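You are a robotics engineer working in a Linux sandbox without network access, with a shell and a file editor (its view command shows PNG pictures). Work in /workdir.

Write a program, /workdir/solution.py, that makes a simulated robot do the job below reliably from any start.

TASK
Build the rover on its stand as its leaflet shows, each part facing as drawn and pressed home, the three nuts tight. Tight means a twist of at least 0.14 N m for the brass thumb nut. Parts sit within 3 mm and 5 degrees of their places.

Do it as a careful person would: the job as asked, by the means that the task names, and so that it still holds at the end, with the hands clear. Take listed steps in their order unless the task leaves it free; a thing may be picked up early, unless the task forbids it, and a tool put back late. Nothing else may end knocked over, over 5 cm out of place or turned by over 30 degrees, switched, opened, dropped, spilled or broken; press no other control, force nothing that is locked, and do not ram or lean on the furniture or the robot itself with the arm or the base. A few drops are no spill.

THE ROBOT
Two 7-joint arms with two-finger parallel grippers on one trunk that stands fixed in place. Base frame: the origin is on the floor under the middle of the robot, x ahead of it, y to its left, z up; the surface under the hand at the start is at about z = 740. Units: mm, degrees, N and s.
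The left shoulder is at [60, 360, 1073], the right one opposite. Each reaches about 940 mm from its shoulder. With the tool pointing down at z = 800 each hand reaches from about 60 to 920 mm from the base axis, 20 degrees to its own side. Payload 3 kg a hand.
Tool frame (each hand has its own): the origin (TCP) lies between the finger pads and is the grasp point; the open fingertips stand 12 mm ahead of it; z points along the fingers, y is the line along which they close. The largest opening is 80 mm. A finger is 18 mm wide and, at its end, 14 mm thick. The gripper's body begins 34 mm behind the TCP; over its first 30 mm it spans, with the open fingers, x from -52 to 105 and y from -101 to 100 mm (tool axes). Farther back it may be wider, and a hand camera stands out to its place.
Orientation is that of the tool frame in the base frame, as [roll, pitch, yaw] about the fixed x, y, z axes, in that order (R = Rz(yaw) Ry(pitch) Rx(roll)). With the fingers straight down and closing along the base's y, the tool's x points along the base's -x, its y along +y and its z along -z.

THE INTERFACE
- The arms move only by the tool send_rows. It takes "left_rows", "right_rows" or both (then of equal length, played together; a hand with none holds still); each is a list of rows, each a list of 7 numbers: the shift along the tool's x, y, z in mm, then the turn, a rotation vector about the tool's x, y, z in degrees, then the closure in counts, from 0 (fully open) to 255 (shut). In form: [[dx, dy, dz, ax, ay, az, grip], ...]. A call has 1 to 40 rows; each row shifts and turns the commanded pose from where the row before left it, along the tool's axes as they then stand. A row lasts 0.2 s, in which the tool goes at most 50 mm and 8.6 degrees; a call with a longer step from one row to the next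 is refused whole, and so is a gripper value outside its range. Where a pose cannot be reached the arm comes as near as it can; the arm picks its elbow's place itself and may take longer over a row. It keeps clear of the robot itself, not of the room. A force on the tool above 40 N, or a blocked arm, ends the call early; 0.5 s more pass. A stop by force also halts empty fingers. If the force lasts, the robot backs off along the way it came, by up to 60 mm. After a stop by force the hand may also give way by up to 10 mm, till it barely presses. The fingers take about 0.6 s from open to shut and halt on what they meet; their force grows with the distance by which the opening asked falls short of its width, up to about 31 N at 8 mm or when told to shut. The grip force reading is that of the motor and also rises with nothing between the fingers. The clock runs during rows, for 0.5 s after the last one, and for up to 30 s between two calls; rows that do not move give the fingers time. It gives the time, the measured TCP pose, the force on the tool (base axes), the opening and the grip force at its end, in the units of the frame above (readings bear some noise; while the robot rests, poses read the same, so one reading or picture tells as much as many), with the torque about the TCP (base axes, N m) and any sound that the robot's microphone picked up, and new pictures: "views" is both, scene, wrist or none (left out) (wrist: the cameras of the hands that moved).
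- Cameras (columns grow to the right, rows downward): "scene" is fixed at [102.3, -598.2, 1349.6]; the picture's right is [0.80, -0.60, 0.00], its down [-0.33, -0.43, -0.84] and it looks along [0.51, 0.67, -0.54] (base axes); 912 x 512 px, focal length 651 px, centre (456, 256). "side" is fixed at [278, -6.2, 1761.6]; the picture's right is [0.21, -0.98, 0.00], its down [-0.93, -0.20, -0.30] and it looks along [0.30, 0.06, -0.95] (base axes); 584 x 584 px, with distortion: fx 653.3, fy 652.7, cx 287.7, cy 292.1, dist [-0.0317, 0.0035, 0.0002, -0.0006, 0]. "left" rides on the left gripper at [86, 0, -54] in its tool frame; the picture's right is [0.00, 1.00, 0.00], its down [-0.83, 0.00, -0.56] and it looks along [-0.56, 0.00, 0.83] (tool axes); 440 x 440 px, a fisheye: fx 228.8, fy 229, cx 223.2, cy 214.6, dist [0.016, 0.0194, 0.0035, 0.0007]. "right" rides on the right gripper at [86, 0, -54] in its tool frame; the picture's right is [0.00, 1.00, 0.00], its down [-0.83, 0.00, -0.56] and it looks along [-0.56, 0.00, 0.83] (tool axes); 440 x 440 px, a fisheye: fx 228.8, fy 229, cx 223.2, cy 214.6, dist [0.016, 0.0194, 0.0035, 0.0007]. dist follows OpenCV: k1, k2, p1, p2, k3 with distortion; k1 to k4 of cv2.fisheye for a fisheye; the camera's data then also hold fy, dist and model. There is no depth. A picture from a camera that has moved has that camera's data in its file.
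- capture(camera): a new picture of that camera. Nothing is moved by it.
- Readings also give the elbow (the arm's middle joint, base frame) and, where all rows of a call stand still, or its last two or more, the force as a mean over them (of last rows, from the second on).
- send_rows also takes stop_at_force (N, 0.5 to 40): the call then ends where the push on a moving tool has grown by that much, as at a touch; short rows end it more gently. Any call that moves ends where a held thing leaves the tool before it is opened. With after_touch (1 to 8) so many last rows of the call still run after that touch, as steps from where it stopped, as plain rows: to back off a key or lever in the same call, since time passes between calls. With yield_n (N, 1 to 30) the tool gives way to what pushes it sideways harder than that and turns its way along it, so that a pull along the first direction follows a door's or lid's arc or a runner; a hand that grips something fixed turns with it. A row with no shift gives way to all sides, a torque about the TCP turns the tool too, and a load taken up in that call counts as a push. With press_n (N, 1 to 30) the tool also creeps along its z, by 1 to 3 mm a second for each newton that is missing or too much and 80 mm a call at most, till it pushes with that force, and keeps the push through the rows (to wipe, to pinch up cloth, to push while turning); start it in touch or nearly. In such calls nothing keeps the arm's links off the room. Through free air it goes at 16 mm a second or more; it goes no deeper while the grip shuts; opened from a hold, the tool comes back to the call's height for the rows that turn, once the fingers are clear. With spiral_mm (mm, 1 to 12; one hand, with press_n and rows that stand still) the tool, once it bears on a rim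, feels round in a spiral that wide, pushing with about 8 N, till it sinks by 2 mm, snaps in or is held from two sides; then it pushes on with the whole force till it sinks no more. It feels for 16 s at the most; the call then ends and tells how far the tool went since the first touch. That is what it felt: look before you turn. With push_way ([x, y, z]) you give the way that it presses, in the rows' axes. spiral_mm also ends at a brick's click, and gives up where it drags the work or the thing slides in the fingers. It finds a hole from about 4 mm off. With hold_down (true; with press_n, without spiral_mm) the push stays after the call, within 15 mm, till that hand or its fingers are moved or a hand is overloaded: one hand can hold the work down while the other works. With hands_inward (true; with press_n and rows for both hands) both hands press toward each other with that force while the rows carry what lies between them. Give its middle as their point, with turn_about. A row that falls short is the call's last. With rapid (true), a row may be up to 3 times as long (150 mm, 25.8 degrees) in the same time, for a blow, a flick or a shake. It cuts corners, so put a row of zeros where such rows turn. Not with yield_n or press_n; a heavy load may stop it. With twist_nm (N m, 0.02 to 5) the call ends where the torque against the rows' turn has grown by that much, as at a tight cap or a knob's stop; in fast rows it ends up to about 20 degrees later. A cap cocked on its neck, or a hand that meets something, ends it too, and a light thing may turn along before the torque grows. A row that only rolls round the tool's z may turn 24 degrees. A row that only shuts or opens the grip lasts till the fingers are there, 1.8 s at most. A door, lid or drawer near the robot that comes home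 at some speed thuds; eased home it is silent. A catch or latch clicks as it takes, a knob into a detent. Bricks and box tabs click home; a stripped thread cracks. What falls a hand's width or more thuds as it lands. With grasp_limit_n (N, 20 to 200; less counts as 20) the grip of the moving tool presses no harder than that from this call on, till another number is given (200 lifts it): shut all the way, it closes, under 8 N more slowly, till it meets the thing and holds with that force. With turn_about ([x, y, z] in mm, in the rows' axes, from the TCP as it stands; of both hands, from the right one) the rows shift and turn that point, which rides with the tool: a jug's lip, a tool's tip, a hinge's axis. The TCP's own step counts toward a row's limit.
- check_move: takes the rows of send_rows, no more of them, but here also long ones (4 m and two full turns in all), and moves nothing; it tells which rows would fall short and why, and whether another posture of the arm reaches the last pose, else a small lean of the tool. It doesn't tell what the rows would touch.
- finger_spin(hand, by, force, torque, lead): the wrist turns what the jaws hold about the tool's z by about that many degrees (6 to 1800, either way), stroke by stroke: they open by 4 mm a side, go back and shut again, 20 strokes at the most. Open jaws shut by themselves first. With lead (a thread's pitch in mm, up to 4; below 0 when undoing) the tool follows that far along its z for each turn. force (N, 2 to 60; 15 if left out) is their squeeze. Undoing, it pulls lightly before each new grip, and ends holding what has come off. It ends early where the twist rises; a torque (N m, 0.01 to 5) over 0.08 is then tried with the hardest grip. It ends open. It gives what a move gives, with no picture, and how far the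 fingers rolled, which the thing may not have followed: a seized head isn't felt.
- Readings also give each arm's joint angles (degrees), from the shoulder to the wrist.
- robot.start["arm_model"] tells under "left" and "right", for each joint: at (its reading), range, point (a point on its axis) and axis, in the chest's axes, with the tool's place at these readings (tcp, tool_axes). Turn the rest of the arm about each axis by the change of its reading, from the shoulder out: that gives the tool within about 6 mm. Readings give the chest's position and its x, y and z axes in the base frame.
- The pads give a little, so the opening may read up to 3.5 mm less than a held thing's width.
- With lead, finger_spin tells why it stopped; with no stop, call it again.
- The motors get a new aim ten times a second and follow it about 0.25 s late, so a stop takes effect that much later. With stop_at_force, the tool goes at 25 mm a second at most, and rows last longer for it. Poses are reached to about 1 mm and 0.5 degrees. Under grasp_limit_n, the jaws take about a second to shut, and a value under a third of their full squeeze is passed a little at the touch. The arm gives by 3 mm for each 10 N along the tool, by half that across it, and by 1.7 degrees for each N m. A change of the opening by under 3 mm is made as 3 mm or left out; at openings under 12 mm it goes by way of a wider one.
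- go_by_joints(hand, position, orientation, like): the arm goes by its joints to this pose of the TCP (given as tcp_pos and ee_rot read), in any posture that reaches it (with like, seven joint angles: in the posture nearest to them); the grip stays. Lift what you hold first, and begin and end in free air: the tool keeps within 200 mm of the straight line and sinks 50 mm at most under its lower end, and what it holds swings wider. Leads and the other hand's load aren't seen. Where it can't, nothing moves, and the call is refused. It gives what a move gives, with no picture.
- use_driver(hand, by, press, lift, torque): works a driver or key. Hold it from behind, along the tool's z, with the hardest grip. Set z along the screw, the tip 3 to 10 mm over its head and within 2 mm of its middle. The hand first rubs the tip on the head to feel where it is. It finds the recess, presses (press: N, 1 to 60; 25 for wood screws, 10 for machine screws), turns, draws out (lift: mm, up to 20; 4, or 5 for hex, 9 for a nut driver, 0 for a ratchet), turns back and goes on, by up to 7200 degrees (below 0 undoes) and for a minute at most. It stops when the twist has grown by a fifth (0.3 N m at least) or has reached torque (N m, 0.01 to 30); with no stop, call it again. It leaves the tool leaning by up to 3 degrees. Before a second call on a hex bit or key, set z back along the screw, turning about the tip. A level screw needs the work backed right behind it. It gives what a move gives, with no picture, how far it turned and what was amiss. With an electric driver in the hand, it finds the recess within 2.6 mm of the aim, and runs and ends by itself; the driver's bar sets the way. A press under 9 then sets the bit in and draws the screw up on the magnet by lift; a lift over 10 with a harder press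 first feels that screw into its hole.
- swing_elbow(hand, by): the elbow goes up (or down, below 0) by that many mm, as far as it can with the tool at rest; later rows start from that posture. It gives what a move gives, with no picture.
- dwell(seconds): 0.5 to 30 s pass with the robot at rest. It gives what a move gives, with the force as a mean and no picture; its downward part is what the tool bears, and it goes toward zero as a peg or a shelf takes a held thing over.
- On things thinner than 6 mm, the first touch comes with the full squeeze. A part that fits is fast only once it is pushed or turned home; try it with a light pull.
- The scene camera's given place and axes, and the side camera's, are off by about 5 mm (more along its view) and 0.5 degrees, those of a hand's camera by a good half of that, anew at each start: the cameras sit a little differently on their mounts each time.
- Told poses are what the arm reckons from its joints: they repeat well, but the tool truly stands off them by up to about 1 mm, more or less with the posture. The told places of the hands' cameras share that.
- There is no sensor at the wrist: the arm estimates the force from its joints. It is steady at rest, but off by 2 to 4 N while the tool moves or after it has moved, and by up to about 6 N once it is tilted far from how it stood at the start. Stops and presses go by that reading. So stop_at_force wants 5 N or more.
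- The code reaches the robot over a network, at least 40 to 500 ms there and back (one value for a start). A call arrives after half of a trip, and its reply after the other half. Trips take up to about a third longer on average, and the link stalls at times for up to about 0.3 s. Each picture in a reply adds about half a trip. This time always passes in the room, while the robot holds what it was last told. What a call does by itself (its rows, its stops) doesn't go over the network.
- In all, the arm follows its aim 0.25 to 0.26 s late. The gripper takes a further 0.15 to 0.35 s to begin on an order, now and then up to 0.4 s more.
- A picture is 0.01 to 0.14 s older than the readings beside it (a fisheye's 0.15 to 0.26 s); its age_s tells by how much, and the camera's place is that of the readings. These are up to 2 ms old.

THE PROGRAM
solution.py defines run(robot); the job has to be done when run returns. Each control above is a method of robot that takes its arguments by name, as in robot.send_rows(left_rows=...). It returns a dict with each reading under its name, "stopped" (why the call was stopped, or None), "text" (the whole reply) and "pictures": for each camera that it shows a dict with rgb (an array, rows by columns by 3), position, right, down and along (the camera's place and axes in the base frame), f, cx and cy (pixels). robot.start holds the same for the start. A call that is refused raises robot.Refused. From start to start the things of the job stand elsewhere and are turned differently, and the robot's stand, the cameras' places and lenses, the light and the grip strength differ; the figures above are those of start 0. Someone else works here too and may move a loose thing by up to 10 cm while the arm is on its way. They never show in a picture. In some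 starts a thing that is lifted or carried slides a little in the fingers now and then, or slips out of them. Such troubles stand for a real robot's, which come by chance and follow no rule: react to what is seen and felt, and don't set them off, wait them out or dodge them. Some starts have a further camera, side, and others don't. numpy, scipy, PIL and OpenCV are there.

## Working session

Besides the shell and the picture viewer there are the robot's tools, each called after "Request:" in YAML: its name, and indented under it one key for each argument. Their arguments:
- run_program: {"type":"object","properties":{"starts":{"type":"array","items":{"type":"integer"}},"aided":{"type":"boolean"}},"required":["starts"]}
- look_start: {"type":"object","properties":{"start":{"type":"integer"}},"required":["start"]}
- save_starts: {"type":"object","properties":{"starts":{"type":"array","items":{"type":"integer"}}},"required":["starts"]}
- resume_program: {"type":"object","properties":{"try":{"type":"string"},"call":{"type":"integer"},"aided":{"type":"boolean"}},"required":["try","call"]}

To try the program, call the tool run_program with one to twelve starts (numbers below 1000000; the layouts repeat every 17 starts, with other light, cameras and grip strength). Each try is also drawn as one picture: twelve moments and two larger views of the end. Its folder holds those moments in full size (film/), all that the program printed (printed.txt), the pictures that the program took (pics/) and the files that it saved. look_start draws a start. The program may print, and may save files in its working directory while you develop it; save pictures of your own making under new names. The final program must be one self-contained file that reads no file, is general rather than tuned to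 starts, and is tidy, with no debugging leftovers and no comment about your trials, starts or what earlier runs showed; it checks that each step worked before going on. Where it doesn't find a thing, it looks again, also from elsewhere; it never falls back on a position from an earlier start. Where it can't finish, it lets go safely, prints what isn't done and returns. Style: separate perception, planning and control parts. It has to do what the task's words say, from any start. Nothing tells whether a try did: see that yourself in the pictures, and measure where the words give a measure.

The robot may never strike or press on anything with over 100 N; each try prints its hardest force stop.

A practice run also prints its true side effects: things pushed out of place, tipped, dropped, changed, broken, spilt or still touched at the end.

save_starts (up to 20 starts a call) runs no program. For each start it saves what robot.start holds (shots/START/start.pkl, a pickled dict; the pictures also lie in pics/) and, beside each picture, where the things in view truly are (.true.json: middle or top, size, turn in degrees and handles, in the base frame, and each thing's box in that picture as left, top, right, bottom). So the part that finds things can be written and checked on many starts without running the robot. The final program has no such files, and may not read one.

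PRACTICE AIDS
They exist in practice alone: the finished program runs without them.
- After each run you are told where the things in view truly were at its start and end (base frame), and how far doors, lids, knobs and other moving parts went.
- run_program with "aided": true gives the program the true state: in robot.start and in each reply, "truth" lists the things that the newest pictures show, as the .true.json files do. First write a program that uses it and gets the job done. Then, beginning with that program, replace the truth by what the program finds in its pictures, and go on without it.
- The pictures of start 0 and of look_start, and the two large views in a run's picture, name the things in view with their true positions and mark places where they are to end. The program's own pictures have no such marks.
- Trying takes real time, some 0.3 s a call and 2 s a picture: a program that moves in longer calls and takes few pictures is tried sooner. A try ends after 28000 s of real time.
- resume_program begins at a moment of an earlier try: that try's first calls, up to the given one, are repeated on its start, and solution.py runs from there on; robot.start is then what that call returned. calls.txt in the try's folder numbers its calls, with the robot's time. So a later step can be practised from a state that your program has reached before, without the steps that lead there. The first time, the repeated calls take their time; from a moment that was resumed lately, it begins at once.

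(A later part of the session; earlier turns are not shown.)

```bash
cd /workdir; sed -n 481,960p solution.py
```

```text
                square = way[0] * way[0] + way[1] * way[1]
                nearest = -(start[0] * way[0] + start[1] * way[1]) / square
                chord = np.sqrt(nearest * nearest - (start[0] ** 2 + start[1] ** 2 - 1) / square)
                wall, side, out = nearest - chord, 0, nearest + chord
            else:
                wall, side, out = np.maximum(enter[0], enter[1]), enter[1] > enter[0], np.minimum(leave[0], leave[1])
            depth = np.maximum(wall, enter[2])
            met = (depth < np.minimum(out, leave[2])) & (depth > 0)
            return np.where(met, depth, np.float32(FAR)), np.where(enter[2] > wall, 2, side)

    def per_pixel(self, values):
        """A value for each ray, averaged over each pixel."""
        size = self.window[2] - self.window[0], self.window[3] - self.window[1]
        return cv2.resize(values.astype(np.float32, copy=False), size, interpolation=cv2.INTER_AREA)

    def per_face(self, values):
        """A value for each pixel, summed over each face."""
        spread = cv2.resize(values, self.face.shape[::-1], interpolation=cv2.INTER_NEAREST)
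        return np.bincount(self.face.ravel(), spread.ravel(), len(self.owner)) / self.fineness ** 2

    def foremost(self, reach):
        """For each pixel, the face and the point nearest to the camera within reach: an edge moves with these."""
        fine, size = self.fineness, 2 * reach * self.fineness + 1
        order = np.round(np.minimum(self.depth, 2000) * 4).astype(np.float64) * 4096 + self.face
        order = cv2.erode(order, np.ones((size, size), np.uint8))[::fine, ::fine]
        return (order % 4096).astype(int), self.rays[::fine, ::fine] * (order // 4096 / 4)[..., None]

    def lighting(self, up):
        """How bright each face should be: the light comes from above."""
        light = [1.0]
        for _, solid, pose in self.solids:
            rise = -np.sign(pose[:3, 3] @ pose[:3, :3]) * (up @ pose[:3, :3])
            if solid.round:
                rise[0] = 0.8 * math.sqrt(max(0.0, 1 - rise[2] ** 2))
            light.extend(0.62 + 0.38 * np.maximum(rise, -0.3))
        return np.array(light)


def blur(image, sigma):
    return cv2.GaussianBlur(image, (0, 0), sigma, borderType=cv2.BORDER_REPLICATE)


def edge_field(image, bench, floor, reach):
    """For each pixel, the doubled direction of its edge, which is the same from either side; faint edges count for less."""
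    dx, dy = (cv2.Scharr(np.log(image + 0.15 * bench.mean()).astype(np.float32), cv2.CV_32F, n, 1 - n) / 32 for n in (1, 0))
    strongest = cv2.dilate((dx * dx + dy * dy).sum(2), np.ones((reach, reach), np.uint8))
    return np.dstack([(dx * dx - dy * dy).sum(2), 2 * (dx * dy).sum(2)]) / (strongest + 3 * floor ** 2)[..., None]


def window_around(lens, scene, margin):
    corners = np.vstack([carry(pose @ solid.pose, Drawing.CORNERS * solid.half) for shape, pose in scene for solid in shape])
    pixels = lens.pixel(corners)
    left, top = np.maximum(pixels.min(0) - margin, 0).astype(int)
    right, bottom = np.minimum(pixels.max(0) + margin, (lens.cols, lens.rows)).astype(int)
    return (left, top, right, bottom) if right - left > 8 and bottom - top > 8 else None


class Comparison:
    """A drawing, coloured to match its window of a picture, and what is left over."""

    def __init__(self, view, drawing, softness, free_colours=True):
        left, top, right, bottom = drawing.window
        seen, usable = view.image[top:bottom, left:right], view.usable[top:bottom, left:right]
        sigma = math.hypot(SHARPNESS, softness)
        seen = blur(seen, softness) if softness else seen
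        empty = blur(drawing.per_pixel(drawing.face == 0), sigma)
        vague = blur(drawing.per_pixel((drawing.material == VAGUE)[drawing.face]), sigma)
        backdrop = self._backdrop(seen, empty, usable, 2.0 + 3 * softness)
        tint, light = view.tints, drawing.lighting(view.up)
        shade = np.ones(len(light))
        self.weight = usable * np.clip(1 - 6 * vague, 0, 1)
        trust = self.weight * (1 - empty)
        for round_ in range(4 if free_colours else 1):
            if round_:
                tint, shade = self._recolour(drawing, seen - drawn, trust, sigma, tint, shade, light)
            colours = (tint[drawing.material] * (shade * light)[:, None]).astype(np.float32)
            colours[0] = 0
            drawn = blur(drawing.per_pixel(colours[drawing.face]), sigma) + empty[..., None] * backdrop
        level = blur(self.weight * drawn.mean(2), 4 + 3 * softness) + 1e-3
        gain = (blur(self.weight * seen.mean(2), 4 + 3 * softness) + 1e-3) / level
        self.tint, self.seen, self.backdrop, self.empty = tint, seen, backdrop, empty
        self.drawn = drawn * gain[..., None] if free_colours else drawn
        self.scale = 1 / (0.25 * view.bench.mean() + blur(seen.mean(2), 2.5))
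        self.error = self._emphasise(seen - self.drawn)

    def _emphasise(self, difference):
        """Shadows and highlights change the brightness, so differences of hue count for more."""
        return (difference - 0.55 * difference.mean(2, keepdims=True)) * self.scale[..., None]

    @staticmethod
    def _backdrop(seen, empty, usable, sigma):
        clear = (np.clip(empty * 12 - 11, 0, 1) * usable).astype(np.float32)
        total, weight = 1e-7 * seen, 1e-7
        for share, size in ((1, sigma), (0.003, 3 * sigma)):
            total = total + share * blur(seen * clear[..., None], size)
            weight = weight + share * blur(clear, size)[..., None]
        return total / weight

    @staticmethod
    def _recolour(drawing, rest, trust, sigma, tint, shade, light):
        rest = blur(rest * trust[..., None], sigma)
        area = drawing.per_face(blur(trust, sigma))
        sums = np.stack([drawing.per_face(np.ascontiguousarray(rest[..., c])) for c in range(3)], 1)
        base = tint[drawing.material] * light[:, None]
        change = ((sums * base).sum(1) / (base * base).sum(1) - 4 * (shade - 1)) / (area + 4)
        change = np.clip(shade + change, 0.3, 2.5) - shade
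        sums -= (change * area)[:, None] * base
        shade = shade + change
        bright = shade * light
        extent = np.bincount(drawing.material, area * bright * bright, len(tint)) + 4
        tint = tint + np.stack([np.bincount(drawing.material, sums[:, c] * bright, len(tint)) / extent for c in range(3)], 1)
        return np.maximum(tint, 3), shade

    def equations(self, lens, points, moving, motion):
        """Normal equations for a motion (points x 3 x freedoms, in the camera's frame) of the pixels that move."""
        slopes = [self._emphasise(cv2.Scharr(self.drawn, cv2.CV_32F, dx, 1 - dx) / 32)[moving] for dx in (1, 0)]
        points, error = points[moving].astype(float), self.error[moving]
        here = lens.pixel(points)
        flow = np.stack([(lens.pixel(points + 0.01 * axis) - here) / 0.01 for axis in np.eye(3)], -1)
        slope = -np.stack(slopes, -1) @ flow @ motion
        size = (error * error).sum(1)
        edges = (slopes[0] ** 2 + slopes[1] ** 2).sum(1)
        weight = self.weight[moving] / (1 + size / (0.04 ** 2 + 0.5 * edges))
        weighted = (slope * weight[:, None, None]).reshape(-1, motion.shape[-1])
        return weighted.T @ slope.reshape(weighted.shape), weighted.T @ error.ravel()


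def rigid_motion(points, frame):
    """How points move for a shift (mm) and a turn (degrees) in the axes of a frame."""
    arms = points - frame[:3, 3]
    axes = frame[:3, :3].T
    return np.stack([np.broadcast_to(a, arms.shape) for a in axes] + [np.cross(np.radians(a), arms) for a in axes], -1)


class Camera:
    """A hand camera, with what has been learned about its mount and about the colour of the bench in it."""

    def __init__(self, data):
        self.lens = Lens(data)
        self.mount = np.zeros(6)
        self.bench = None

    def bench_colour(self, image):
        pixels = image[:280:3, 30:-30:3].reshape(-1, 3)
        pixels = pixels[pixels[:, 1] > 35]
        hues = np.log((pixels[:, ::2] + 1) / (pixels[:, 1:2] + 1))
        if self.bench is None:
            near = (hues[:, 0] < -0.06) & (hues[:, 0] > -0.5) & (hues[:, 1] < 0.0) & (hues[:, 1] > -0.35)
            self.bench = np.median(pixels[near], 0) if near.any() else np.array([100.0, 125.0, 108.0])
        hue = np.log(self.bench[::2] / self.bench[1])
        for _ in range(3):
            near = np.linalg.norm(hues - hue, axis=1) < 0.07
            if near.sum() < 300:
                return self.bench
            hue = np.median(hues[near], 0)
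        return np.exp([hue[0], 0, hue[1]]) * np.percentile(pixels[near, 1], 60)


class View:
    """A picture of a hand camera, with the hand that took it."""

    def __init__(self, camera, data, tool, width):
        self.camera, self.lens, self.tool, self.width = camera, camera.lens, tool.copy(), width
        self.image = data["rgb"].astype(np.float32)
        self.told = shift(*data["position"])
        self.told[:3, :3] = Rotation.from_matrix(np.array([data["right"], data["down"], data["along"]]).T).as_matrix()
        self.up = self.told[2, :3]
        self.bench = camera.bench_colour(self.image)
        self.tints = np.array(list(COLOURS.values())) * self.bench
        rays = self.lens.rays[1]
        in_tool = rays @ (tool[:3, :3].T @ self.told[:3, :3]).T.astype(np.float32)
        under_palm = (in_tool[..., 0] < 0) & (in_tool[..., 2] < -0.4 * in_tool[..., 0])
        self.usable = ((rays[..., 2] > 0.53) & ~under_palm).astype(np.float32)

    @property
    def pose(self):
        return self.told @ nudge(self.camera.mount)

    @property
    def fingers(self):
        return finger_shape(self.width), self.tool

    def edges(self, reach):
        return edge_field(blur(self.image, 0.6), self.bench, 0.02, reach)

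    def pixel(self, points):
        return self.lens.pixel(carry(inverse(self.pose), points))

    def on_level(self, pixels, height):
        """Where the rays of some pixels meet a level plane."""
        pose = self.pose
        rays = self.lens.ray(pixels) @ pose[:3, :3].T
        return pose[:3, 3] + rays * ((height - pose[2, 3]) / np.minimum(rays[..., 2:], -1e-3))

    def in_camera(self, scene):
        back = inverse(self.pose)
        return [(shape, back @ pose) for shape, pose in scene]


class Body:
    """A shape whose pose is to be fitted.  spread tells how far it may be off, in the axes of frame."""

    def __init__(self, shape, pose, spread, frame=None):
        self.shape, self.pose, self.spread = shape, pose, np.maximum(spread, 1e-3)
        self.frame = pose if frame is None else frame
        self.in_frame = inverse(self.frame) @ pose
        self.step = np.zeros(6)


def body_equations(view, comparison, points, moving, frame):
    """Normal equations for a body and for the camera.  The body's size in the picture tells little of its distance."""
    seen = points[moving]
    receding = np.broadcast_to(seen.mean(0) * 2 / math.sqrt(len(seen)), seen.shape)[..., None]
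    motion = np.dstack([rigid_motion(seen, frame), -rigid_motion(seen, np.eye(4)), receding])
    square, push = (term / 0.2 ** 2 for term in comparison.equations(view.lens, points, moving, motion))
    share = square[:12, 12] / (square[12, 12] + 1)
    return square[:12, :12] - np.outer(share, square[12, :12]), push[:12] - share * push[12]


def refine(views, bodies, others=(), levels=(2, 1, 0.5, 0, 0), mounts=False):
    """Move the bodies, and with mounts the cameras, till their drawings match the views."""
    cameras = list({id(view.camera): view.camera for view in views}.values()) if mounts else []
    spread = [body.spread for body in bodies] + [(3, 3, 6, 0.4, 0.4, 0.4)] * len(cameras)
    spread = np.concatenate(spread + [(0.25, 0.25, 0.25, 0.08, 0.08, 0.08) if len(views) > 1 else (1e-3,) * 6] * len(views))
    state = np.concatenate([body.step for body in bodies] + [camera.mount for camera in cameras] + [np.zeros(6 * len(views))])
    blocks = state.reshape(-1, 6)
    for softness in levels:
        normal, pull = np.diag(spread ** -2.0), -state / spread ** 2
        for number, view in enumerate(views, len(bodies) + len(cameras)):
            back = inverse(view.pose @ nudge(blocks[number]))
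            scene = [(shape, back @ pose) for shape, pose in [(body.shape, body.pose) for body in bodies] + [view.fingers, *others]]
            window = window_around(view.lens, scene[:len(bodies)], 8 + 3 * int(softness))
            if window is None:
                continue
            drawing = Drawing(view.lens, scene, window, 1 if softness >= 1 else 2)
            comparison = Comparison(view, drawing, softness)
            face, points = drawing.foremost(2 + int(1.5 * softness))
            for index, body in enumerate(bodies):
                moving = (drawing.owner[face] == index) & (comparison.weight > 0)
                if moving.sum() < 20:
                    continue
                frame = back @ body.frame @ shift(*body.step[:3])
                square, push = body_equations(view, comparison, points, moving, frame)
                spreading = np.zeros((12, len(state)))
                spreading[:6, 6 * index:6 * index + 6] = spreading[6:, 6 * number:6 * number + 6] = np.eye(6)
                if mounts:
                    column = 6 * (len(bodies) + cameras.index(view.camera))
                    spreading[6:, column:column + 6] = np.eye(6)
                normal += spreading.T @ square @ spreading
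                pull += spreading.T @ push
        state += np.linalg.solve(normal, pull) * 1.35
        for body, step in zip(bodies, blocks):
            body.step, body.pose = step.copy(), body.frame @ nudge(step) @ body.in_frame
        for camera, mount in zip(cameras, blocks[len(bodies):]):
            camera.mount = mount.copy()
    return bodies[0].pose


def slide_between(before, after, shape, pose):
    """How a held part, at a pose in the tool's frame, has slid along the pads from one view to the next.

    Gives the change of that pose, and how well the part's edges agree after it."""
    scene = before.in_camera([(shape, before.tool @ pose), before.fingers])
    left, top, right, bottom = window = window_around(before.lens, scene[:1], 5)
    drawing = Drawing(before.lens, scene, window, 1)
    face, points = drawing.foremost(2)
    fingers = cv2.dilate((drawing.owner[drawing.face] == 1).astype(np.uint8), np.ones((9, 9), np.uint8))
    edges, target = before.edges(5)[top:bottom, left:right], after.edges(5)
    usable = (drawing.owner[face] == 0) & (fingers == 0) & (before.usable[top:bottom, left:right] > 0)
    strong = usable & (np.linalg.norm(edges, axis=2) > 0.5)
    if strong.sum() < 20:
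        return np.eye(4), 1.0
    eye, few = inverse(before.tool) @ before.pose, np.s_[::strong.sum() // 400 + 1]
    points, edges = carry(eye, points[strong][few]), edges[strong][few]
    middle, pinch = points.mean(0), 7 * UP
    ray = unit((middle - eye[:3, 3]) * (1, 0, 1))
    shifts = np.array([a * ray + b * np.cross(ray, (0, 1, 0)) for a in np.arange(-9, 9.1) for b in np.arange(-9, 9.1, 0.25)])
    options = []
    for pitch in np.arange(-30, 30.1, 1.5):
        spin = shift(*middle) @ turn(y=pitch) @ shift(*-middle)
        pixels = before.lens.pixel(carry(inverse(eye), carry(spin, points) + shifts[:, None])).astype(np.float32)
        scores = (cv2.remap(target, pixels, None, cv2.INTER_LINEAR) * edges).sum((1, 2)) / (edges * edges).sum()
        ways = carry(spin, pinch) - pinch + shifts
        merits = scores - 0.012 * np.hypot(np.linalg.norm(ways * (2, 1, 1), axis=1), pitch / 2)
        options.append((merits.max(), shift(*shifts[merits.argmax()]) @ spin, scores[merits.argmax()]))
        if pitch == 0:
            options.append((scores[len(shifts) // 2] + 0.04, np.eye(4), scores[len(shifts) // 2]))
    return max(options, key=first)[1:]


def merged(scene):
    """Several shapes at their poses as one shape."""
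    return [Solid(MATERIALS[solid.material], pose @ solid.pose, solid.half, solid.round) for shape, pose in scene for solid in shape]


# ----------------------------------------------------------------------------
# Perception: finding things by their colours
# ----------------------------------------------------------------------------

HUES = ("yellow", "orange", "red", "purple", "blue", "teal", "board", "green", "white")
CLASSES = HUES + ("black",)
LIKENESS = dict(brass="yellow", plate="white", tab="white", finger="white", steel="white", hole="black")
CLASS_OF = np.array([[LIKENESS.get(material, material) == name for name in CLASSES] for material in MATERIALS], np.float32)
CLASS_OF[MATERIALS.index("steel"), -2:] = 0.65, 0.15
KEY_COLOURS = {"chassis": "blue", "battery": "green", "bumper": "orange", "sleeve": "white", "yellow motor": "yellow",
               "blue motor": "blue", "deck": "board", "nut": "yellow", "sensor": "teal", "wheel": "black",
               "cradled wheel": "black", "radio": "purple", "driver": "red"}


def ramp(values, low, high):
    return np.clip((values - low) / (high - low), 0, 1)


def chroma(colours):
    return (colours - colours.mean(-1, keepdims=True)) / (colours.sum(-1, keepdims=True) + 0.05)


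def colour_classes(view):
    """For each pixel, how much it belongs to each of CLASSES.  The bench, lit or in shadow, belongs to none."""
    relative = blur(view.image, 0.5) / view.bench.astype(np.float32)
    hue, bright = chroma(relative), relative.mean(2)
    hues = chroma(np.array([COLOURS[name] for name in HUES], np.float32))
    reach, along = (hues * hues).sum(1), hue @ hues.T
    share = np.clip(along / reach, 0, 1.3)
    miss = (hue * hue).sum(2, keepdims=True) - 2 * share * along + share * share * reach
    miss += 0.0006 * (share < 0.3)
    nearness = np.exp((miss.min(2, keepdims=True) - miss) / 0.0006)
    classes = nearness / nearness.sum(2, keepdims=True) * ramp(share, 0.25, 0.7)
    bare = (classes.sum(2) < 0.1) * (bright > 0.3) * view.usable
    small = [cv2.resize(layer, None, fx=0.25, fy=0.25, interpolation=cv2.INTER_AREA) for layer in (bare * bright, bare)]
    total, weight = (blur(layer, 2.5) + 0.02 * blur(layer, 10) + 1e-5 for layer in small)
    bright = bright / cv2.resize(total / weight, bright.shape[::-1])
    classes[..., :-1] *= ramp(bright, 0.1, 0.25)[..., None]
    uncoloured = 1 - classes[..., :-1].sum(2)
    black = uncoloured * ramp(bright, 0.62, 0.38)
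    classes[..., -1] = np.maximum(classes[..., -1] * ramp(bright, 0.38, 0.62), uncoloured * ramp(bright, 1.2, 1.5))
    return np.dstack([classes, black])


class Sight:
    """What a view shows clear of the hand, in colour classes and edges."""

    def __init__(self, view):
        self.view, lens = view, view.lens
        self.classes, self.edges = (255 * colour_classes(view)).astype(np.uint8), view.edges(3)
        fingers = Drawing(lens, view.in_camera([view.fingers]), (0, 0, lens.cols, lens.rows), 1).face > 0
        self.clear = (view.usable > 0) & (cv2.dilate(fingers.astype(np.uint8), np.ones((11, 11), np.uint8)) == 0)
        self.clear[[0, -1]] = self.clear[:, [0, -1]] = False
        self.unexplained = self.classes

    def discount(self, scene):
        """Leave those colours out of any search that the known things of a scene account for."""
        lens = self.view.lens
        drawing = Drawing(lens, self.view.in_camera(scene), (0, 0, lens.cols, lens.rows), 1)
        self.unexplained = self.classes * (cv2.dilate(CLASS_OF[drawing.material[drawing.face]], np.ones((5, 5), np.uint8)) < 0.5)

    def sample(self, layer, points):
        """A layer of the picture at a grid of points in space, and where it counts."""
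        pixels = self.view.pixel(points).astype(np.float32)
        return [cv2.remap(image.astype(np.float32), pixels, None, cv2.INTER_LINEAR) for image in (layer, self.clear)]

    def worth(self, shape, pose):
        """How good a look this is at a thing."""
        middles = carry(pose, [solid.pose[:3, 3] + sign * solid.pose[:3, :3] @ solid.half for solid in shape for sign in (-1, 1)])
        cols, rows = np.clip(self.view.pixel(middles), 0, (self.view.lens.cols - 1, self.view.lens.rows - 1)).astype(int).T
        way = self.view.pose[:3, 3] - pose[:3, 3]
        return max(0.0, 2 * self.clear[rows, cols].mean() - 1) ** 2 * max(way[2], 0) / length(way) ** 2

    def match(self, shape, pose, slack=0.0, others=()):
        """How well a thing's colours match, from 0 to 1, at its best place within slack of a pose; and that place."""
        view = self.view
        scene = view.in_camera([(shape, pose)])
        play = round(slack * view.lens.focal[0] / length(scene[0][1][:3, 3]))
        window = window_around(view.lens, scene, 4)
        if window is None:
            return 0.0, pose
        left, top, right, bottom = window
        drawing = Drawing(view.lens, scene + view.in_camera(others), window, 1)
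        own = drawing.owner[drawing.face] == 0
        clear = self.clear[top:bottom, left:right] & (own | (drawing.face == 0))
        drawn = blur(CLASS_OF[drawing.material[drawing.face]] * own[..., None], 0.7) * clear[..., None]
        around = cv2.dilate(own.astype(np.float32), np.ones((7, 7), np.uint8)) * clear
        rows = np.clip(np.arange(top - play, bottom + play), 0, view.lens.rows - 1)
        cols = np.clip(np.arange(left - play, right + play), 0, view.lens.cols - 1)
        seen = self.classes[np.ix_(rows, cols)] * np.float32(1 / 255)
        extent = (drawn * drawn).sum((0, 1))
        score = np.zeros((2 * play + 1,) * 2)
        for c in np.flatnonzero(extent > 2):
            common = cv2.matchTemplate(seen[..., c].copy(), drawn[..., c].copy(), cv2.TM_CCORR)
            present = cv2.matchTemplate(seen[..., c] ** 2, around, cv2.TM_CCORR)
            score += 2 * common / (present + extent[c]) * extent[c] ** 0.7 / (extent[extent > 2] ** 0.7).sum()
        row, col = np.unravel_index(score.argmax(), score.shape)
        pixel = view.pixel(pose[:3, 3])
        return float(score.max()), placed(pose, view.on_level(pixel + (col - play, row - play), pose[2, 3]))

    def outline(self, shape, pose, others=()):
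        """The share of a thing's edges that the picture shows."""
        view = self.view
        scene = view.in_camera([(shape, pose), view.fingers, *others])
        window = window_around(view.lens, scene[:1], 5)
        if window is None:
            return 0.0
        area, drawing = np.s_[window[1]:window[3], window[0]:window[2]], Drawing(view.lens, scene, window, 2)
        colours = view.tints[drawing.material] * drawing.lighting(view.up)[:, None]
        colours[0] = view.bench
        own = (drawing.owner[drawing.foremost(2)[0]] == 0) & (view.usable[area] > 0)
        own &= blur(drawing.per_pixel((drawing.material == VAGUE)[drawing.face]), 1.0) < 0.05
        drawn = edge_field(blur(drawing.per_pixel(colours[drawing.face]), 1.0), view.bench, 0.04, 5) * own[..., None]
        return float((self.edges[area] * drawn).sum() / (np.linalg.norm(drawn, axis=2).sum() + 1))

    def likeness(self, shape, pose, others=()):
        """How well both the colours and the edges of a thing match at a pose."""
        colours = self.match(shape, pose, 1.0, others)[0]
        return min(0.5 * colours + self.outline(shape, pose, others), 1.3 * colours)


def grid(middle, reach, height, step):
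    """Points on a level square; the first index counts along x."""
    along = np.arange(-reach, reach + step, step, dtype=float)
    x, y = np.meshgrid(middle[0] + along, middle[1] + along, indexing="ij")
    return np.dstack([x, y, np.full(x.shape, float(height))])


def colour_spots(sights, name, points, size):
    """The places, strongest first, where the sights agree on a patch of a colour."""
    total, weight = 0.0, 0.05
    for sight in sights:
        values, clear = sight.sample(sight.unexplained[..., CLASSES.index(name)], points)
        total, weight = total + values * clear / 255, weight + clear
    sigma = size / (points[1, 0, 0] - points[0, 0, 0])
    strength = blur(total / weight, sigma) - blur(total / weight, 2 * sigma)
    peaks = (strength == cv2.dilate(strength, np.ones((2 * int(2 * sigma) + 1,) * 2, np.uint8))) & (strength > 0.02)
    return points[peaks][np.argsort(-strength[peaks])]


class Find:
    def __init__(self, kind, pose, score):
        self.kind, self.pose, self.score = kind, pose, score

    @property
    def fallen(self):
        return has_fallen(self.kind, self.pose)

    @property
    def centre(self):
        return carry(self.pose, centre_of_mass(self.kind))


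def merit(find):
    return find.score


def best_sights(sights, shape, pose, count):
    ranked = sorted(((sight.worth(shape, pose), n) for n, sight in enumerate(sights)), reverse=True)
    return [sights[n] for worth, n in ranked[:count] if worth > 0.35 * ranked[0][0] > 0]


def guesses(sights, kind, lies, middle, reach, count, allowed=lambda point: True):
    """Where things of a kind may lie, in one of some ways, within reach of a point.  For each place its rival poses."""
    shape, key = SHAPES[kind], CLASSES.index(KEY_COLOURS[kind])
    keyed = [carry(solid.pose, Drawing.CORNERS * solid.half) for solid in shape if CLASS_OF[solid.material, key] == 1]
    anchor = np.average(np.mean(keyed, 1), 0, np.ptp(keyed, axis=1).prod(1))
    _, width, span = np.sort(np.ptp(np.vstack(keyed), axis=0))
    size = 0.3 * math.sqrt(width * span)
    points = grid(middle, max(reach, 4 * size), np.median([carry(lie, anchor)[2] for lie in lies]), max(2.5, size / 4))
    spots = [spot for spot in colour_spots(sights, CLASSES[key], points, size) if allowed(spot)]
    places = []
    for spot in spots[:count * (12 if ROUND.get(kind) == 2 else 2) + 3]:
        trials = []
        for lie in lies:
            poses = [shift(*spot[:2]) @ turn(z=yaw) @ shift(*-carry(lie, anchor)[:2]) @ lie
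                     for yaw in range(0, 1 if stands_on_end(kind, lie) else 360, 15)]
            looks = best_sights(sights, shape, poses[0], 3)
            matches = [[sight.match(shape, pose, 0.5 * (span - width + size) + 6) for sight in looks] for pose in poses]
            matches = [sorted(match, key=first)[len(match) // 3:] for match in matches if match]
            trials += [(np.mean([score for score, _ in match]), match[-1][1], id(lie)) for match in matches]
        rivals = []
        for score, pose, lie in sorted(trials, key=first, reverse=True):
            distinct = all(lie != other or apart(pose, rival)[1] > 40 for _, rival, other in rivals)
            if distinct and score > max([0.4] + [rival[0] - 0.12 for rival in rivals]) and allowed(pose[:3, 3]):
```

```bash
cd /workdir; sed -n 961,1430p solution.py
```

```text
                rivals.append((score, pose, lie))
        places += [rivals[:3 + len(lies)]] if rivals else []
    chosen = []
    for rivals in sorted(places, key=lambda rivals: -rivals[0][0]):
        if all(apart(rivals[0][1], poses[0])[0] > 0.5 * width + 5 for poses in chosen):
            chosen.append([pose for _, pose, _ in rivals])
    return chosen[:3 * count + 1]


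def settled(sights, kind, poses, others=(), play=0):
    """A thing, fitted to the best sights of it from the best of some poses.  With play, its height and lean are open too."""
    shape, finds = SHAPES[kind], [Find(kind, poses[0], 0.0)]
    for pose in poses:
        looks = best_sights(sights, shape, pose, 4)
        if looks:
            body = Body(shape, pose, (8, 8, play, 3 * play, 3 * play, 15), shift(*carry(pose, centre_of_mass(kind))))
            refine([sight.view for sight in looks[:3]], [body], others, (2, 2, 1, 1, 1, 0.5, 0.5, 0) if play else (2, 1, 1, 0.5, 0))
            scores = sorted(sight.likeness(shape, body.pose, others) for sight in looks)
            finds.append(Find(kind, body.pose, np.mean(scores[len(scores) // 3:])))
    return max(finds, key=merit)


class Bench:
    """What the sights show of the bench around the stand: how high its leaflets are, and its clutter may be."""

    REACH, STEP, LEAFLET_SLOPE = 520, 2, 2.3
    FRONT_EDGE, WALL = -252, 350

    def __init__(self, sights, middle):
        self.middle = np.round(middle[:2])
        points = grid(self.middle, self.REACH, BENCH_TOP, self.STEP)
        low, high = (self._share(sights, points + height * UP, lambda classes: classes.sum(2) > 60)[1] for height in (7, 30))
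        self.clutter = (low * np.where(high, 75, 25)).astype(np.float32)
        white, hull = self._share(sights, points, lambda classes: classes[..., CLASSES.index("white")] > 100)
        behind = points[..., 0] > middle[0] + 110
        paper = cv2.morphologyEx((behind & hull & (white > 0.6)).astype(np.uint8), cv2.MORPH_OPEN, np.ones((3, 25), np.uint8))
        paper = cv2.dilate(paper, np.ones((1, 9), np.uint8))
        foot = np.where(paper.any(0), paper.argmax(0), len(paper))
        foot = maximum_filter1d(minimum_filter1d(foot, 41), 41)
        foot = minimum_filter1d(np.where(foot < minimum_filter1d(foot, 81) + 15, foot, len(paper)), 3)
        run = (np.arange(len(paper))[:, None] - foot + 3) * self.STEP
        self.leaflets = np.clip(self.LEAFLET_SLOPE * run, 0, 320).astype(np.float32)
        self.leaflets[points[..., 0] > middle[0] + self.WALL] = 600
        self.cores = minimum_filter1d(self.leaflets, 17)
        self.clutter[points[..., 0] < middle[0] + self.FRONT_EDGE + 8] = 20

    def trim(self, sight):
        """The side edges of the leaflets are drawn in where a further sight shows the bench there."""
        paper, clear = sight.sample(sight.classes[..., -2:].sum(2) > 60, grid(self.middle, self.REACH, BENCH_TOP, self.STEP))
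        bare = cv2.erode(((paper < 0.5) & (clear > 0.9)).astype(np.uint8), np.ones((5, 5), np.uint8)) > 0
        self.leaflets[bare] = self.cores[bare]

    @staticmethod
    def _share(sights, points, test):
        """The share of the sights in which each point passes a test, and whether it does in nearly all of them."""
        total, weight = 0.0, 0.0
        for sight in sights:
            values, clear = sight.sample(test(sight.classes), points)
            total, weight = total + values * clear, weight + clear
        return total / (weight + 1e-3), total >= 0.85 * weight - 0.2

    def cell(self, point):
        return tuple(np.clip(np.round((point[:2] - self.middle + self.REACH) / self.STEP), 0, len(self.clutter) - 1).astype(int))

    def is_open(self, point):
        return point[0] > self.middle[0] + self.FRONT_EDGE + 5 and self.leaflets[self.cell(point + (8, 0, 0))] == 0

    def account_for(self, kind, pose):
        """A thing that is known is no clutter."""
        outline = cv2.convexHull(np.array([self.cell(point)[::-1] for point in carry(pose, cloud(kind, 12))], np.int32))
        cv2.fillConvexPoly(self.clutter, outline, 0)
        cv2.polylines(self.clutter, [outline], True, 0, 32 // self.STEP)


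# ----------------------------------------------------------------------------
# Perception: what is known of the workplace, and how pictures bring it up to date
# ----------------------------------------------------------------------------


def starting_pose(kind):
    return shift(z=BENCH_TOP + CRADLE_HEIGHT * (kind == "wheel"))


def covers(kind, pose, point, margin):
    """Whether a point lies over a thing."""
    level = spun(pose, pose[:3, 3], -heading(pose[:3, 0]))
    outline = carry(level, cloud(kind, 12))[:, :2]
    point = carry(level @ inverse(pose), point)[:2]
    return bool((outline.min(0) - margin < point).all() and (point < outline.max(0) + margin).all())


def hub_outward(sights, pose):
    """A wheel's pose, turned round if its hub is seen on the other face."""
    vote = 0.0
    for sight in sights:
        eye = carry(inverse(pose), sight.view.pose[:3, 3])
        face = carry(pose @ shift(y=9.5 * np.sign(eye[1])) @ turn(x=90), grid((0, 0), 9, 0, 1.5))
        orange, clear = sight.sample(sight.classes[..., CLASSES.index("orange")], face)
        vote += np.sign(eye[1]) * (eye[1] / length(eye) ** 2) ** 2 * clear.min() * (min(orange.mean() / 255, 0.2) - 0.08)
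    return pose @ turn(z=180) if vote > 0 else pose


def find_chassis(sight, middle):
    places = guesses([sight], "chassis", [shift(z=BENCH_TOP + CHASSIS_HEIGHT)], middle, 400, 1)
    finds = [settled([sight], "chassis", poses) for poses in places]
    return max(finds, key=merit).pose if any(find.score > 0.6 for find in finds) else None


def find_mount(camera, sights, guess):
    """Set roughly how far a camera is off its told place, from the chassis's size and place in sights from several sides.

    Gives the chassis's pose as that camera then sees it."""
    trials, shape = [], SHAPES["chassis"]
    for offset in range(-21, 22, 3):
        camera.mount = np.array([0, 0, offset, 0, 0, 0], float)
        matches = [sight.match(shape, sight.match(shape, guess, 30)[1], 4) for sight in sights]
        trials.append((sum(score for score, _ in matches), camera.mount, [pose[:3, 3] for _, pose in matches]))
    _, camera.mount, places = max(trials, key=first)
    slopes = []
    for sight, place in zip(sights, places):
        axes, ray = sight.view.pose[:3, :2], place - sight.view.pose[:3, 3]
        slopes.append(np.c_[np.eye(2), np.outer(ray[:2], axes[2]) / ray[2] - axes[:2]])
    wanted = np.concatenate([place[:2] for place in places] + [(0, 0)])
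    x, y, *camera.mount[:2] = np.linalg.lstsq(np.vstack(slopes + [np.eye(4)[2:] / 4]), wanted, rcond=None)[0]
    return placed(guess, (x, y, guess[2, 3]))


class Workplace:
    """The rover as far as it is built, and the things around it."""

    BIG_TO_SMALL = "deck", "bumper", "yellow motor", "blue motor", "wheel", "battery", "sensor", "radio", "driver", "nut", "sleeve"
    LIKE, CLEAR, SURE = 0.58, 0.78, 0.88

    def __init__(self, sights, close, guess):
        """Fitting the chassis and its stand to close sights from several sides also tells how the cameras are mounted."""
        for camera in dict.fromkeys(sight.view.camera for sight in close):
            guess = find_mount(camera, [sight for sight in close if sight.view.camera is camera], guess)
        bodies = [Body(SHAPES[kind], guess, (5, 5, 0.05, 0.02, 0.02, 3)) for kind in ("chassis", "stand")]
        refine([sight.view for sight in close], bodies, levels=(3, 2, 2, 1, 1, 1, 1, 0.5, 0.5, 0.5, 0, 0, 0), mounts=True)
        self.chassis, self.stand = (body.pose for body in bodies)
        self.agreement = min(sight.likeness(SHAPES["chassis"], self.chassis, [(SHAPES["stand"], self.stand)]) for sight in close)
        self.bench = Bench(sights, self.stand[:3, 3])
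        self.bench.account_for("stand", self.stand)
        self.fitted, self.loose, self.cradles, self.impostors = [], [], [], []

    def seat(self, step):
        return self.chassis @ step.seat

    def way(self, step):
        return self.chassis[:3, :3] @ step.way

    def scene(self, without=(), fitted=None):
        """Kinds and poses of all known things."""
        parts = [(step.kind, self.seat(step)) for step in (self.fitted if fitted is None else fitted)]
        return [("stand", self.stand), ("chassis", self.chassis)] + parts + self._unbuilt(without)

    def _unbuilt(self, without=()):
        return [("cradle", pose) for pose in self.cradles] + [(find.kind, find.pose) for find in self.loose if find not in without]

    @staticmethod
    def _shapes_near(pose, scene):
        return [(SHAPES[kind], other) for kind, other in scene if length(other[:3, 3] - pose[:3, 3]) < 170]

    def finds(self, kind):
        return [find for find in self.loose if find.kind == kind]

    def missing(self, kind):
        return sum(step.kind == kind and step not in self.fitted for step in STEPS) - len(self.finds(kind))

    def may_lie_at(self, kind, point, width):
        """Whether a part is to be looked for at a point, up to width on either side of the stand."""
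        return (abs(point[1] - self.stand[1, 3]) < width and self.bench.is_open(point)
                and all(name != kind or length((point - pose[:3, 3])[:2]) > 20 for name, pose in self.impostors))

    def take_stock(self, sights, width):
        """Search some sights for the parts whose places aren't known, standing as they were laid out."""
        def allowed(point):
            known = [("chassis", self.chassis)] + [(other.kind, other.pose) for other in self.loose]
            return self.may_lie_at(kind, point, width) and not any(covers(name, pose, point, 5) for name, pose in known)

        for kind in (kind for kind in self.BIG_TO_SMALL if self.missing(kind) > 0):
            count, shape = self.missing(kind), "cradled wheel" if kind == "wheel" else kind
            places = guesses(sights, shape, [starting_pose(kind)], self.stand[:3, 3], width + 20, count, allowed)
            finds = sorted((settled(sights, shape, poses) for poses in places), key=merit, reverse=True)
            for find in finds:
                if find.score > self.LIKE and self.missing(kind) > 0 and allowed(find.pose[:3, 3]):
                    self.add(Find(kind, find.pose, find.score), sights)
                    self.cradles += [find.pose] if kind == "wheel" else []

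    def search(self, sights, kind, middle, reach, hunch=None):
        """The best match for a part that may have fallen: on any of its sides, on the bench or on top of the rover."""
        def allowed(point):
            return self.may_lie_at(kind, point, 440) and covers("stand", self.stand, point, 20 if level else -15) == bool(level)

        scene, finds = self.scene(), [Find(kind, shift(*middle), 0.0)]
        twins = [carry(pose, centre_of_mass(kind)) for name, pose in scene if name == kind]
        if hunch:
            finds.append(settled(sights, kind, [hunch.pose], self._shapes_near(hunch.pose, scene), 5 * hunch.fallen))
            finds[-1].score -= 0.05 * hunch.fallen
            if finds[-1].score > self.SURE:
                return finds[-1]
        for sight in sights:
            sight.discount([(SHAPES[name], pose) for name, pose in scene])
        sides = rests(kind)[:1 if kind == "deck" else None] + [starting_pose(kind)] * (kind == "wheel")
        for level in 0, 34, 48, 62:
            lies = [raised(pose, level) for pose in sides]
            places = guesses(sights, kind, lies, middle, reach, 1, allowed)[:2]
            for play, poses in itertools.product((5,) if level else (0, 5), places):
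                find = settled(sights, kind, poses, self._shapes_near(poses[0], scene), play)
                find.score -= (0.01 if find.fallen else 0.02) * play
                if all(length(find.centre - twin) > 10 for twin in twins):
                    finds.append(find)
                    if find.score > self.SURE:
                        return find
        return max(finds, key=merit)

    def add(self, find, sights):
        if find.kind == "wheel":
            find.pose = hub_outward(sights, find.pose)
        self.loose.append(find)
        self.bench.account_for(find.kind, find.pose)
        return find

    def sighting(self, find, view, spread):
        """A loose part, fitted to a close view within some mm of where it was."""
        shape, sight = SHAPES[find.kind], Sight(view)
        others = self._shapes_near(find.pose, self.scene([find]))
        guess = sight.match(shape, find.pose, spread, others)[1] if spread > 2 else find.pose
        spin, play = 0 if stands_on_end(find.kind, guess) else 2 * spread, 0.2 * spread * find.fallen
        body = Body(shape, guess, (spread, spread, play, 2 * play, 2 * play, spin), shift(*carry(guess, centre_of_mass(find.kind))))
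        pose = refine([view], [body], others, (2, 1, 1, 0.5, 0, 0))
        seen = Find(find.kind, hub_outward([sight], pose) if find.kind == "wheel" else pose, sight.likeness(shape, pose, others))
        return seen

    def confirm(self, find, view):
        """Whether a loose part is seen near its place, which is then brought up to date."""
        seen = self.sighting(find, view, 6)
        if seen.score > self.LIKE:
            find.pose = seen.pose
        return seen.score > self.LIKE

    def strays(self, find, step):
        """Whether a part that has been found lies clearly off a step's seat."""
        points = centre_of_mass(step.kind)[None] if step.kind in ROUND else cloud(step.kind, 12)
        offsets, way = carry(find.pose, points) - carry(self.seat(step), points), self.way(step)
        aside, along = np.linalg.norm(across(offsets, way), axis=1).mean(), abs(offsets @ way).mean()
        return aside > 5 or along > (4.5 if step.lies_loose else step.entry + 4) or leaning(step.kind, find.pose) > 15

    def _rover(self, without=None):
        parts = [(SHAPES[step.kind], step.seat) for step in self.fitted if step is not without]
        return merged([(SHAPES["chassis"], np.eye(4))] + parts)

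    def rover_pose(self, sights):
        """The chassis's pose afresh, in case the rover has been lifted on its stand."""
        rover, others = Body(self._rover(), self.chassis, (3,) * 6), [(SHAPES["stand"], self.stand)]
        refine([sight.view for sight in sights], [rover], others, (3, 3, 2, 2, 1, 1, 0.5, 0.5, 0))
        return rover.pose

    def lean(self, sights, step):
        """The angle by which a fitted part leans on the rover."""
        rover, part = Body(self._rover(step), self.chassis, (1,) * 6), Body(SHAPES[step.kind], self.seat(step), (1, 1, 2, 8, 8, 4))
        refine([sight.view for sight in sights], [part, rover], [(SHAPES["stand"], self.stand)], (3, 2, 2, 1, 1, 0.5, 0.5, 0, 0))
        return angle_between(part.pose[:3, 2], rover.pose[:3, 2])

    def at_seat(self, view, step):
        """How far from its seat, as a vector, a part is seen on the rover; None where it isn't seen there."""
        shape, seat = SHAPES[step.kind], self.seat(step)
        rover = Body(self._rover(step), self.chassis, (0.8, 0.8, 0.4, 0.05, 0.05, 0.6))
        middle = shift(*cloud(step.kind, 12).mean(0))
        part = Body(shape, seat, (0.4, 0.4, 4, 1, 1, 0) if step.kind == "nut" else (1, 1, 1.5, 2, 2, 2), seat @ middle)
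        if step.kind == "nut":
            part.step[2] = 3
            part.pose = raised(seat, 3)
        others = self._shapes_near(seat, [("stand", self.stand)] + self._unbuilt())
        refine([view], [part, rover], others, (3, 2, 1, 1, 0.5, 0, 0))
        score = Sight(view).likeness(shape, part.pose, others + [(rover.shape, rover.pose)])
        error = (part.pose @ middle - rover.pose @ step.seat @ middle)[:3, 3]
        return error if score > self.LIKE - 0.03 else None


# ----------------------------------------------------------------------------
# Planning: what an arm can reach, where there is room, how to hold a part
# ----------------------------------------------------------------------------


def tool_pose(position, yaw, tilt=0.0):
    """Fingers down, the camera on the side that yaw names; a tilt above 0 points the fingers toward that side."""
    return shift(*position) @ turn(z=yaw) @ turn(x=180) @ turn(y=tilt)


def yaw_and_lean(pose):
    """A tool's orientation as a yaw with the fingers down, followed by a lean about a level axis."""
    lean = unit(np.cross(-UP, pose[:3, 2])) * angle_between(-UP, pose[:3, 2])
    return heading((turn(*-lean) @ pose)[:3, 0]), lean


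class Linkage:
    """The posture of an arm with its elbow up."""

    UPPER, FORE, CRANK, WRIST, FLANGE = 326.6, 392.8, 12.1, 88.0, 207.0

    def __init__(self, start, side):
        chest = np.array(start["chest axes"]).T
        self.sense = 1 if side == "right" else -1
        self.shoulder = np.array(start["chest position"]) + chest @ start["arm_model"][side]["point"][0]

    def posture(self, poses):
        """The wrist's distance from the shoulder, its bend, its twist about the forearm, and the last joint's angle."""
        axis = poses[..., :3, 2]
        flange = poses[..., :3, 3] - self.FLANGE * axis - self.shoulder
        forearm = unit(across(flange, UP)) - 0.3 * UP
        for _ in range(3):
            outward = unit(across(forearm, axis))
            span = flange - self.WRIST * outward
            stretch, along = np.sqrt(dot(span, span)), unit(span)
            cosine = (self.FORE ** 2 + stretch ** 2 - self.UPPER ** 2) / (2 * self.FORE * stretch)
            dip, below = np.arccos(np.minimum(cosine, 1)) + math.radians(self.CRANK), unit(across(-UP, along))
            forearm = along * np.cos(dip) + below * np.sin(dip)
        twist = angle_between(across(axis, forearm), below * np.cos(dip) - along * np.sin(dip))
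        roll = self.sense * np.degrees(np.arctan2(dot(poses[..., :3, 1], outward), -dot(poses[..., :3, 0], outward)))
        return stretch[..., 0], angle_between(forearm, axis), twist, wrap(roll[..., 0] + 50) - 50

    def strain(self, poses):
        """Near 0 for an easy pose, more toward the limits, infinite beyond them."""
        stretch, bend, twist, roll = self.posture(poses)
        flange = poses[..., :3, 3] - self.FLANGE * poses[..., :3, 2] - self.shoulder
        inward = self.sense * np.degrees(np.arctan2(flange[..., 1], flange[..., 0]))
        within = (285 < stretch) & (stretch < 714) & (bend > 12) & (twist < 70) & (-198 < roll) & (roll < 95) & (inward < 56)
        over = ((stretch - 686) / 14, (340 - stretch) / 40, (28 - bend) / 12, (twist - 40) / 25,
                (abs(roll + 50) - 120) / 25, (inward - 45) / 6)
        return np.where(within, sum(np.maximum(value, 0) ** 2 for value in over) + abs(roll + 20) / 600, math.inf)

    def sweep(self, start, goal, roll):
        """Poses from start to goal that turn the wrist, which stands at roll, the way round that it can go."""
        (yaw, lean), (goal_yaw, goal_lean) = yaw_and_lean(start), yaw_and_lean(goal)
        swing = wrap(heading(goal[:3, 3] - self.shoulder) - heading(start[:3, 3] - self.shoulder))
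        expected = swing - self.sense * (self.posture(goal)[3] - roll)
        change = expected + wrap(goal_yaw - yaw - expected)
        count = math.ceil(max(apart(start, goal)[0] / 44, math.hypot(change, length(goal_lean - lean)) / 8.0, 1))
        poses = []
        for share in np.linspace(0, 1, count + 1)[1:]:
            pose = turn(*(lean + share * (goal_lean - lean))) @ tool_pose((0, 0, 0), yaw + share * change)
            poses.append(placed(pose, start[:3, 3] + share * (goal[:3, 3] - start[:3, 3])))
        return poses

    def vantages(self, point, yaw, tilt, ahead):
        """Poses that have a point some way ahead of the fingers, leaning no more than the reach asks, the best first."""
        outward = unit(across(point - self.shoulder, UP))
        upright = tool_pose((0, 0, 0), heading(outward) + yaw, tilt) @ shift(-20, 0, -ahead)
        leans = np.arange(-12, 43, 6)
        poses = np.array([shift(*point) @ turn(*np.cross(outward, UP) * lean) @ upright for lean in leans])
        costs = self.strain(poses) + abs(leans) / 20
        return [poses[n] for n in np.argsort(costs) if costs[n] < math.inf]


HAND_POINTS = np.vstack([surface(HAND[:-1], 7), surface(HAND[-1:], 18)])


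def finger_points(width):
    return surface(finger_shape(width), 3)


@functools.lru_cache(maxsize=None)
def hand_corners(width):
    points = np.vstack([HAND_POINTS, finger_points(width)])
    return points[ConvexHull(points).vertices]


def lane(width, offset):
    """Points of the way that is swept in closing on a part which lies off the fingers' middle."""
    finger = finger_points(0)[finger_points(0)[:, 1] >= 0]
    places = width / 2 + np.arange(2 - abs(offset), abs(offset), 10)
    return np.vstack([(finger + (0, y, 0)) * (1, np.sign(offset), 1) for y in places])


def headroom(tools, width):
    """How far the hand and its fingers keep above the bench at some poses."""
    return (tools[..., 2, :3] @ hand_corners(round(width)).T).min(-1) + tools[..., 2, 3] - BENCH_TOP


class Relief:
    """The height of everything on the bench, as it is and widened by some margins."""

    MARGINS = 0, 1.5, 4, 10

    def __init__(self, bench, scene):
        self.bench, self.size = bench, len(bench.leaflets) * bench.STEP
        heights = BENCH_TOP + cv2.resize(bench.leaflets, (self.size, self.size), interpolation=cv2.INTER_NEAREST)
        for kind, pose in scene:
            points = carry(pose, cloud(kind, 0.7))
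            np.maximum.at(heights, self.cells(points), points[:, 2].astype(np.float32))
        discs = [cv2.getStructuringElement(cv2.MORPH_ELLIPSE, (2 * int(margin) + 1,) * 2) for margin in self.MARGINS]
        self.layers = [cv2.dilate(heights, disc) for disc in discs]
        self.clutter = BENCH_TOP + cv2.resize(bench.clutter, (self.size, self.size), interpolation=cv2.INTER_NEAREST)

    def cells(self, points):
        return tuple(np.clip(points[:, :2] - self.bench.middle + self.bench.REACH + 0.5, 0, self.size - 1).astype(int).T)

    def room(self, points, above):
        """The widest margin that some points keep, beside things and up to above over them; -1 where they touch."""
        cells = self.cells(points)
        for margin, layer in zip(self.MARGINS[::-1], self.layers[::-1]):
            if (points[:, 2] - layer[cells]).min() > min(margin + 0.3, above):
                return margin
        return -1

    def in_clutter(self, points):
        return bool((points[:, 2] < self.clutter[self.cells(points)]).any())

    def hand_cost(self, tool):
        points = carry(tool, HAND_POINTS)
        return {10: 0, 4: 1.0, 1.5: 4.0}.get(self.room(points, 10), math.inf) + self.in_clutter(points)

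    def finger_cost(self, tool, width):
        points = carry(tool, finger_points(round(2 * width) / 2))
        cost = {10: 0, 4: 0.1, 1.5: 0.8, 0: 0.8}.get(self.room(points, 1.2), math.inf) + self.in_clutter(points)
        return cost + 1.2 * np.clip(3.2 - (points[:, 2] - self.layers[1][self.cells(points)]).min(), 0, 2)

    def has_room_for(self, kind, pose):
        points = carry(pose, cloud(kind, 4))
        return self.room(points + 11 * UP, 10) == 10 and not self.in_clutter(points + UP)

    def free_spots(self):
        """Bare places in front of the stand, the roomiest first."""
        taken = np.maximum(self.layers[0], self.clutter) > BENCH_TOP + 0.5
        space = cv2.distanceTransform((~taken).astype(np.uint8), cv2.DIST_L2, 3)
        spots = grid(self.bench.middle, 240, BENCH_TOP, 10).reshape(-1, 3)
        handy = np.r_[self.bench.middle - (170, 0), BENCH_TOP]
        merit = np.minimum(space[self.cells(spots)], 70) - 0.06 * np.linalg.norm(spots - handy, axis=1)
        chosen = []
        for spot in spots[np.argsort(-merit)][:500]:
            if all(length(spot - other) > 55 for other in chosen):
                chosen.append(spot)
        return chosen[:8]


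class Grasp:
    """A pose of the tool in a part's frame.  A rough one may shift the part as it closes: it is good for carrying only."""

    def __init__(self, pose, width, cost=0.0, tilt=0, rough=False):
        self.pose, self.width, self.cost, self.tilt, self.rough = pose, width, cost, tilt, rough


@functools.lru_cache(maxsize=None)
def grasps(kind, skews=(0,)):
    """The ways to hold a part from above without touching it elsewhere, the plainest first."""
    found = []
    flips, skews = ((0,), (0,)) if ROUND.get(kind) == 2 else ((0, 180), skews)
    tilts = 0, 6, -6, 12, -12, 18, -18, 24, -24, 30, 38, 46
    for rank, (middle, yaw, width, bites) in enumerate(PINCHES[kind]):
        for flip, skew, tilt, (depth, bite) in itertools.product(flips, skews, tilts, enumerate(bites)):
            pose = tool_pose(middle, yaw + flip + skew, tilt) @ shift(z=bite - 12)
            x, y, z = carry(inverse(pose), cloud(kind, 1.5)).T
            between = (abs(x) < 10) & (abs(y) < width / 2 + 22) & (z < 12.8)
            met, aside = y[between], x[between]
            squares_up = skew * (aside[met.argmax()] - aside[met.argmin()]) > 0
            fits = squares_up and np.ptp(met) < width + 14 if skew else abs(met).max() < width / 2 + 0.8
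            if fits and not ((abs(x) < 30) & (z < -31)).any():
                cost = 0.8 * rank + 0.5 * depth + 0.6 * (tilt / 20) ** 2 + abs(tilt) / 100 + bool(skew) + abs(skew) / 15
                pose, span = (pose @ shift(y=(met.min() + met.max()) / 2), np.ptp(met)) if skew else (pose, width)
                found.append(Grasp(pose, span, cost, tilt, bool(skew)))
    return sorted(found, key=price)


def presses(kind):
    """The ways to bear on a part's flat top with the shut fingertips, or with their lower edge."""
    return [Grasp(tool_pose(point, yaw, tilt) @ shift(9 * np.sign(tilt), 0, -12), 0, rank / 5 + abs(tilt) / 8 + bool(tilt))
            for (rank, point), yaw, tilt in itertools.product(enumerate(TOPS[kind]), (0, 180), range(-30, 31, 6))]
```

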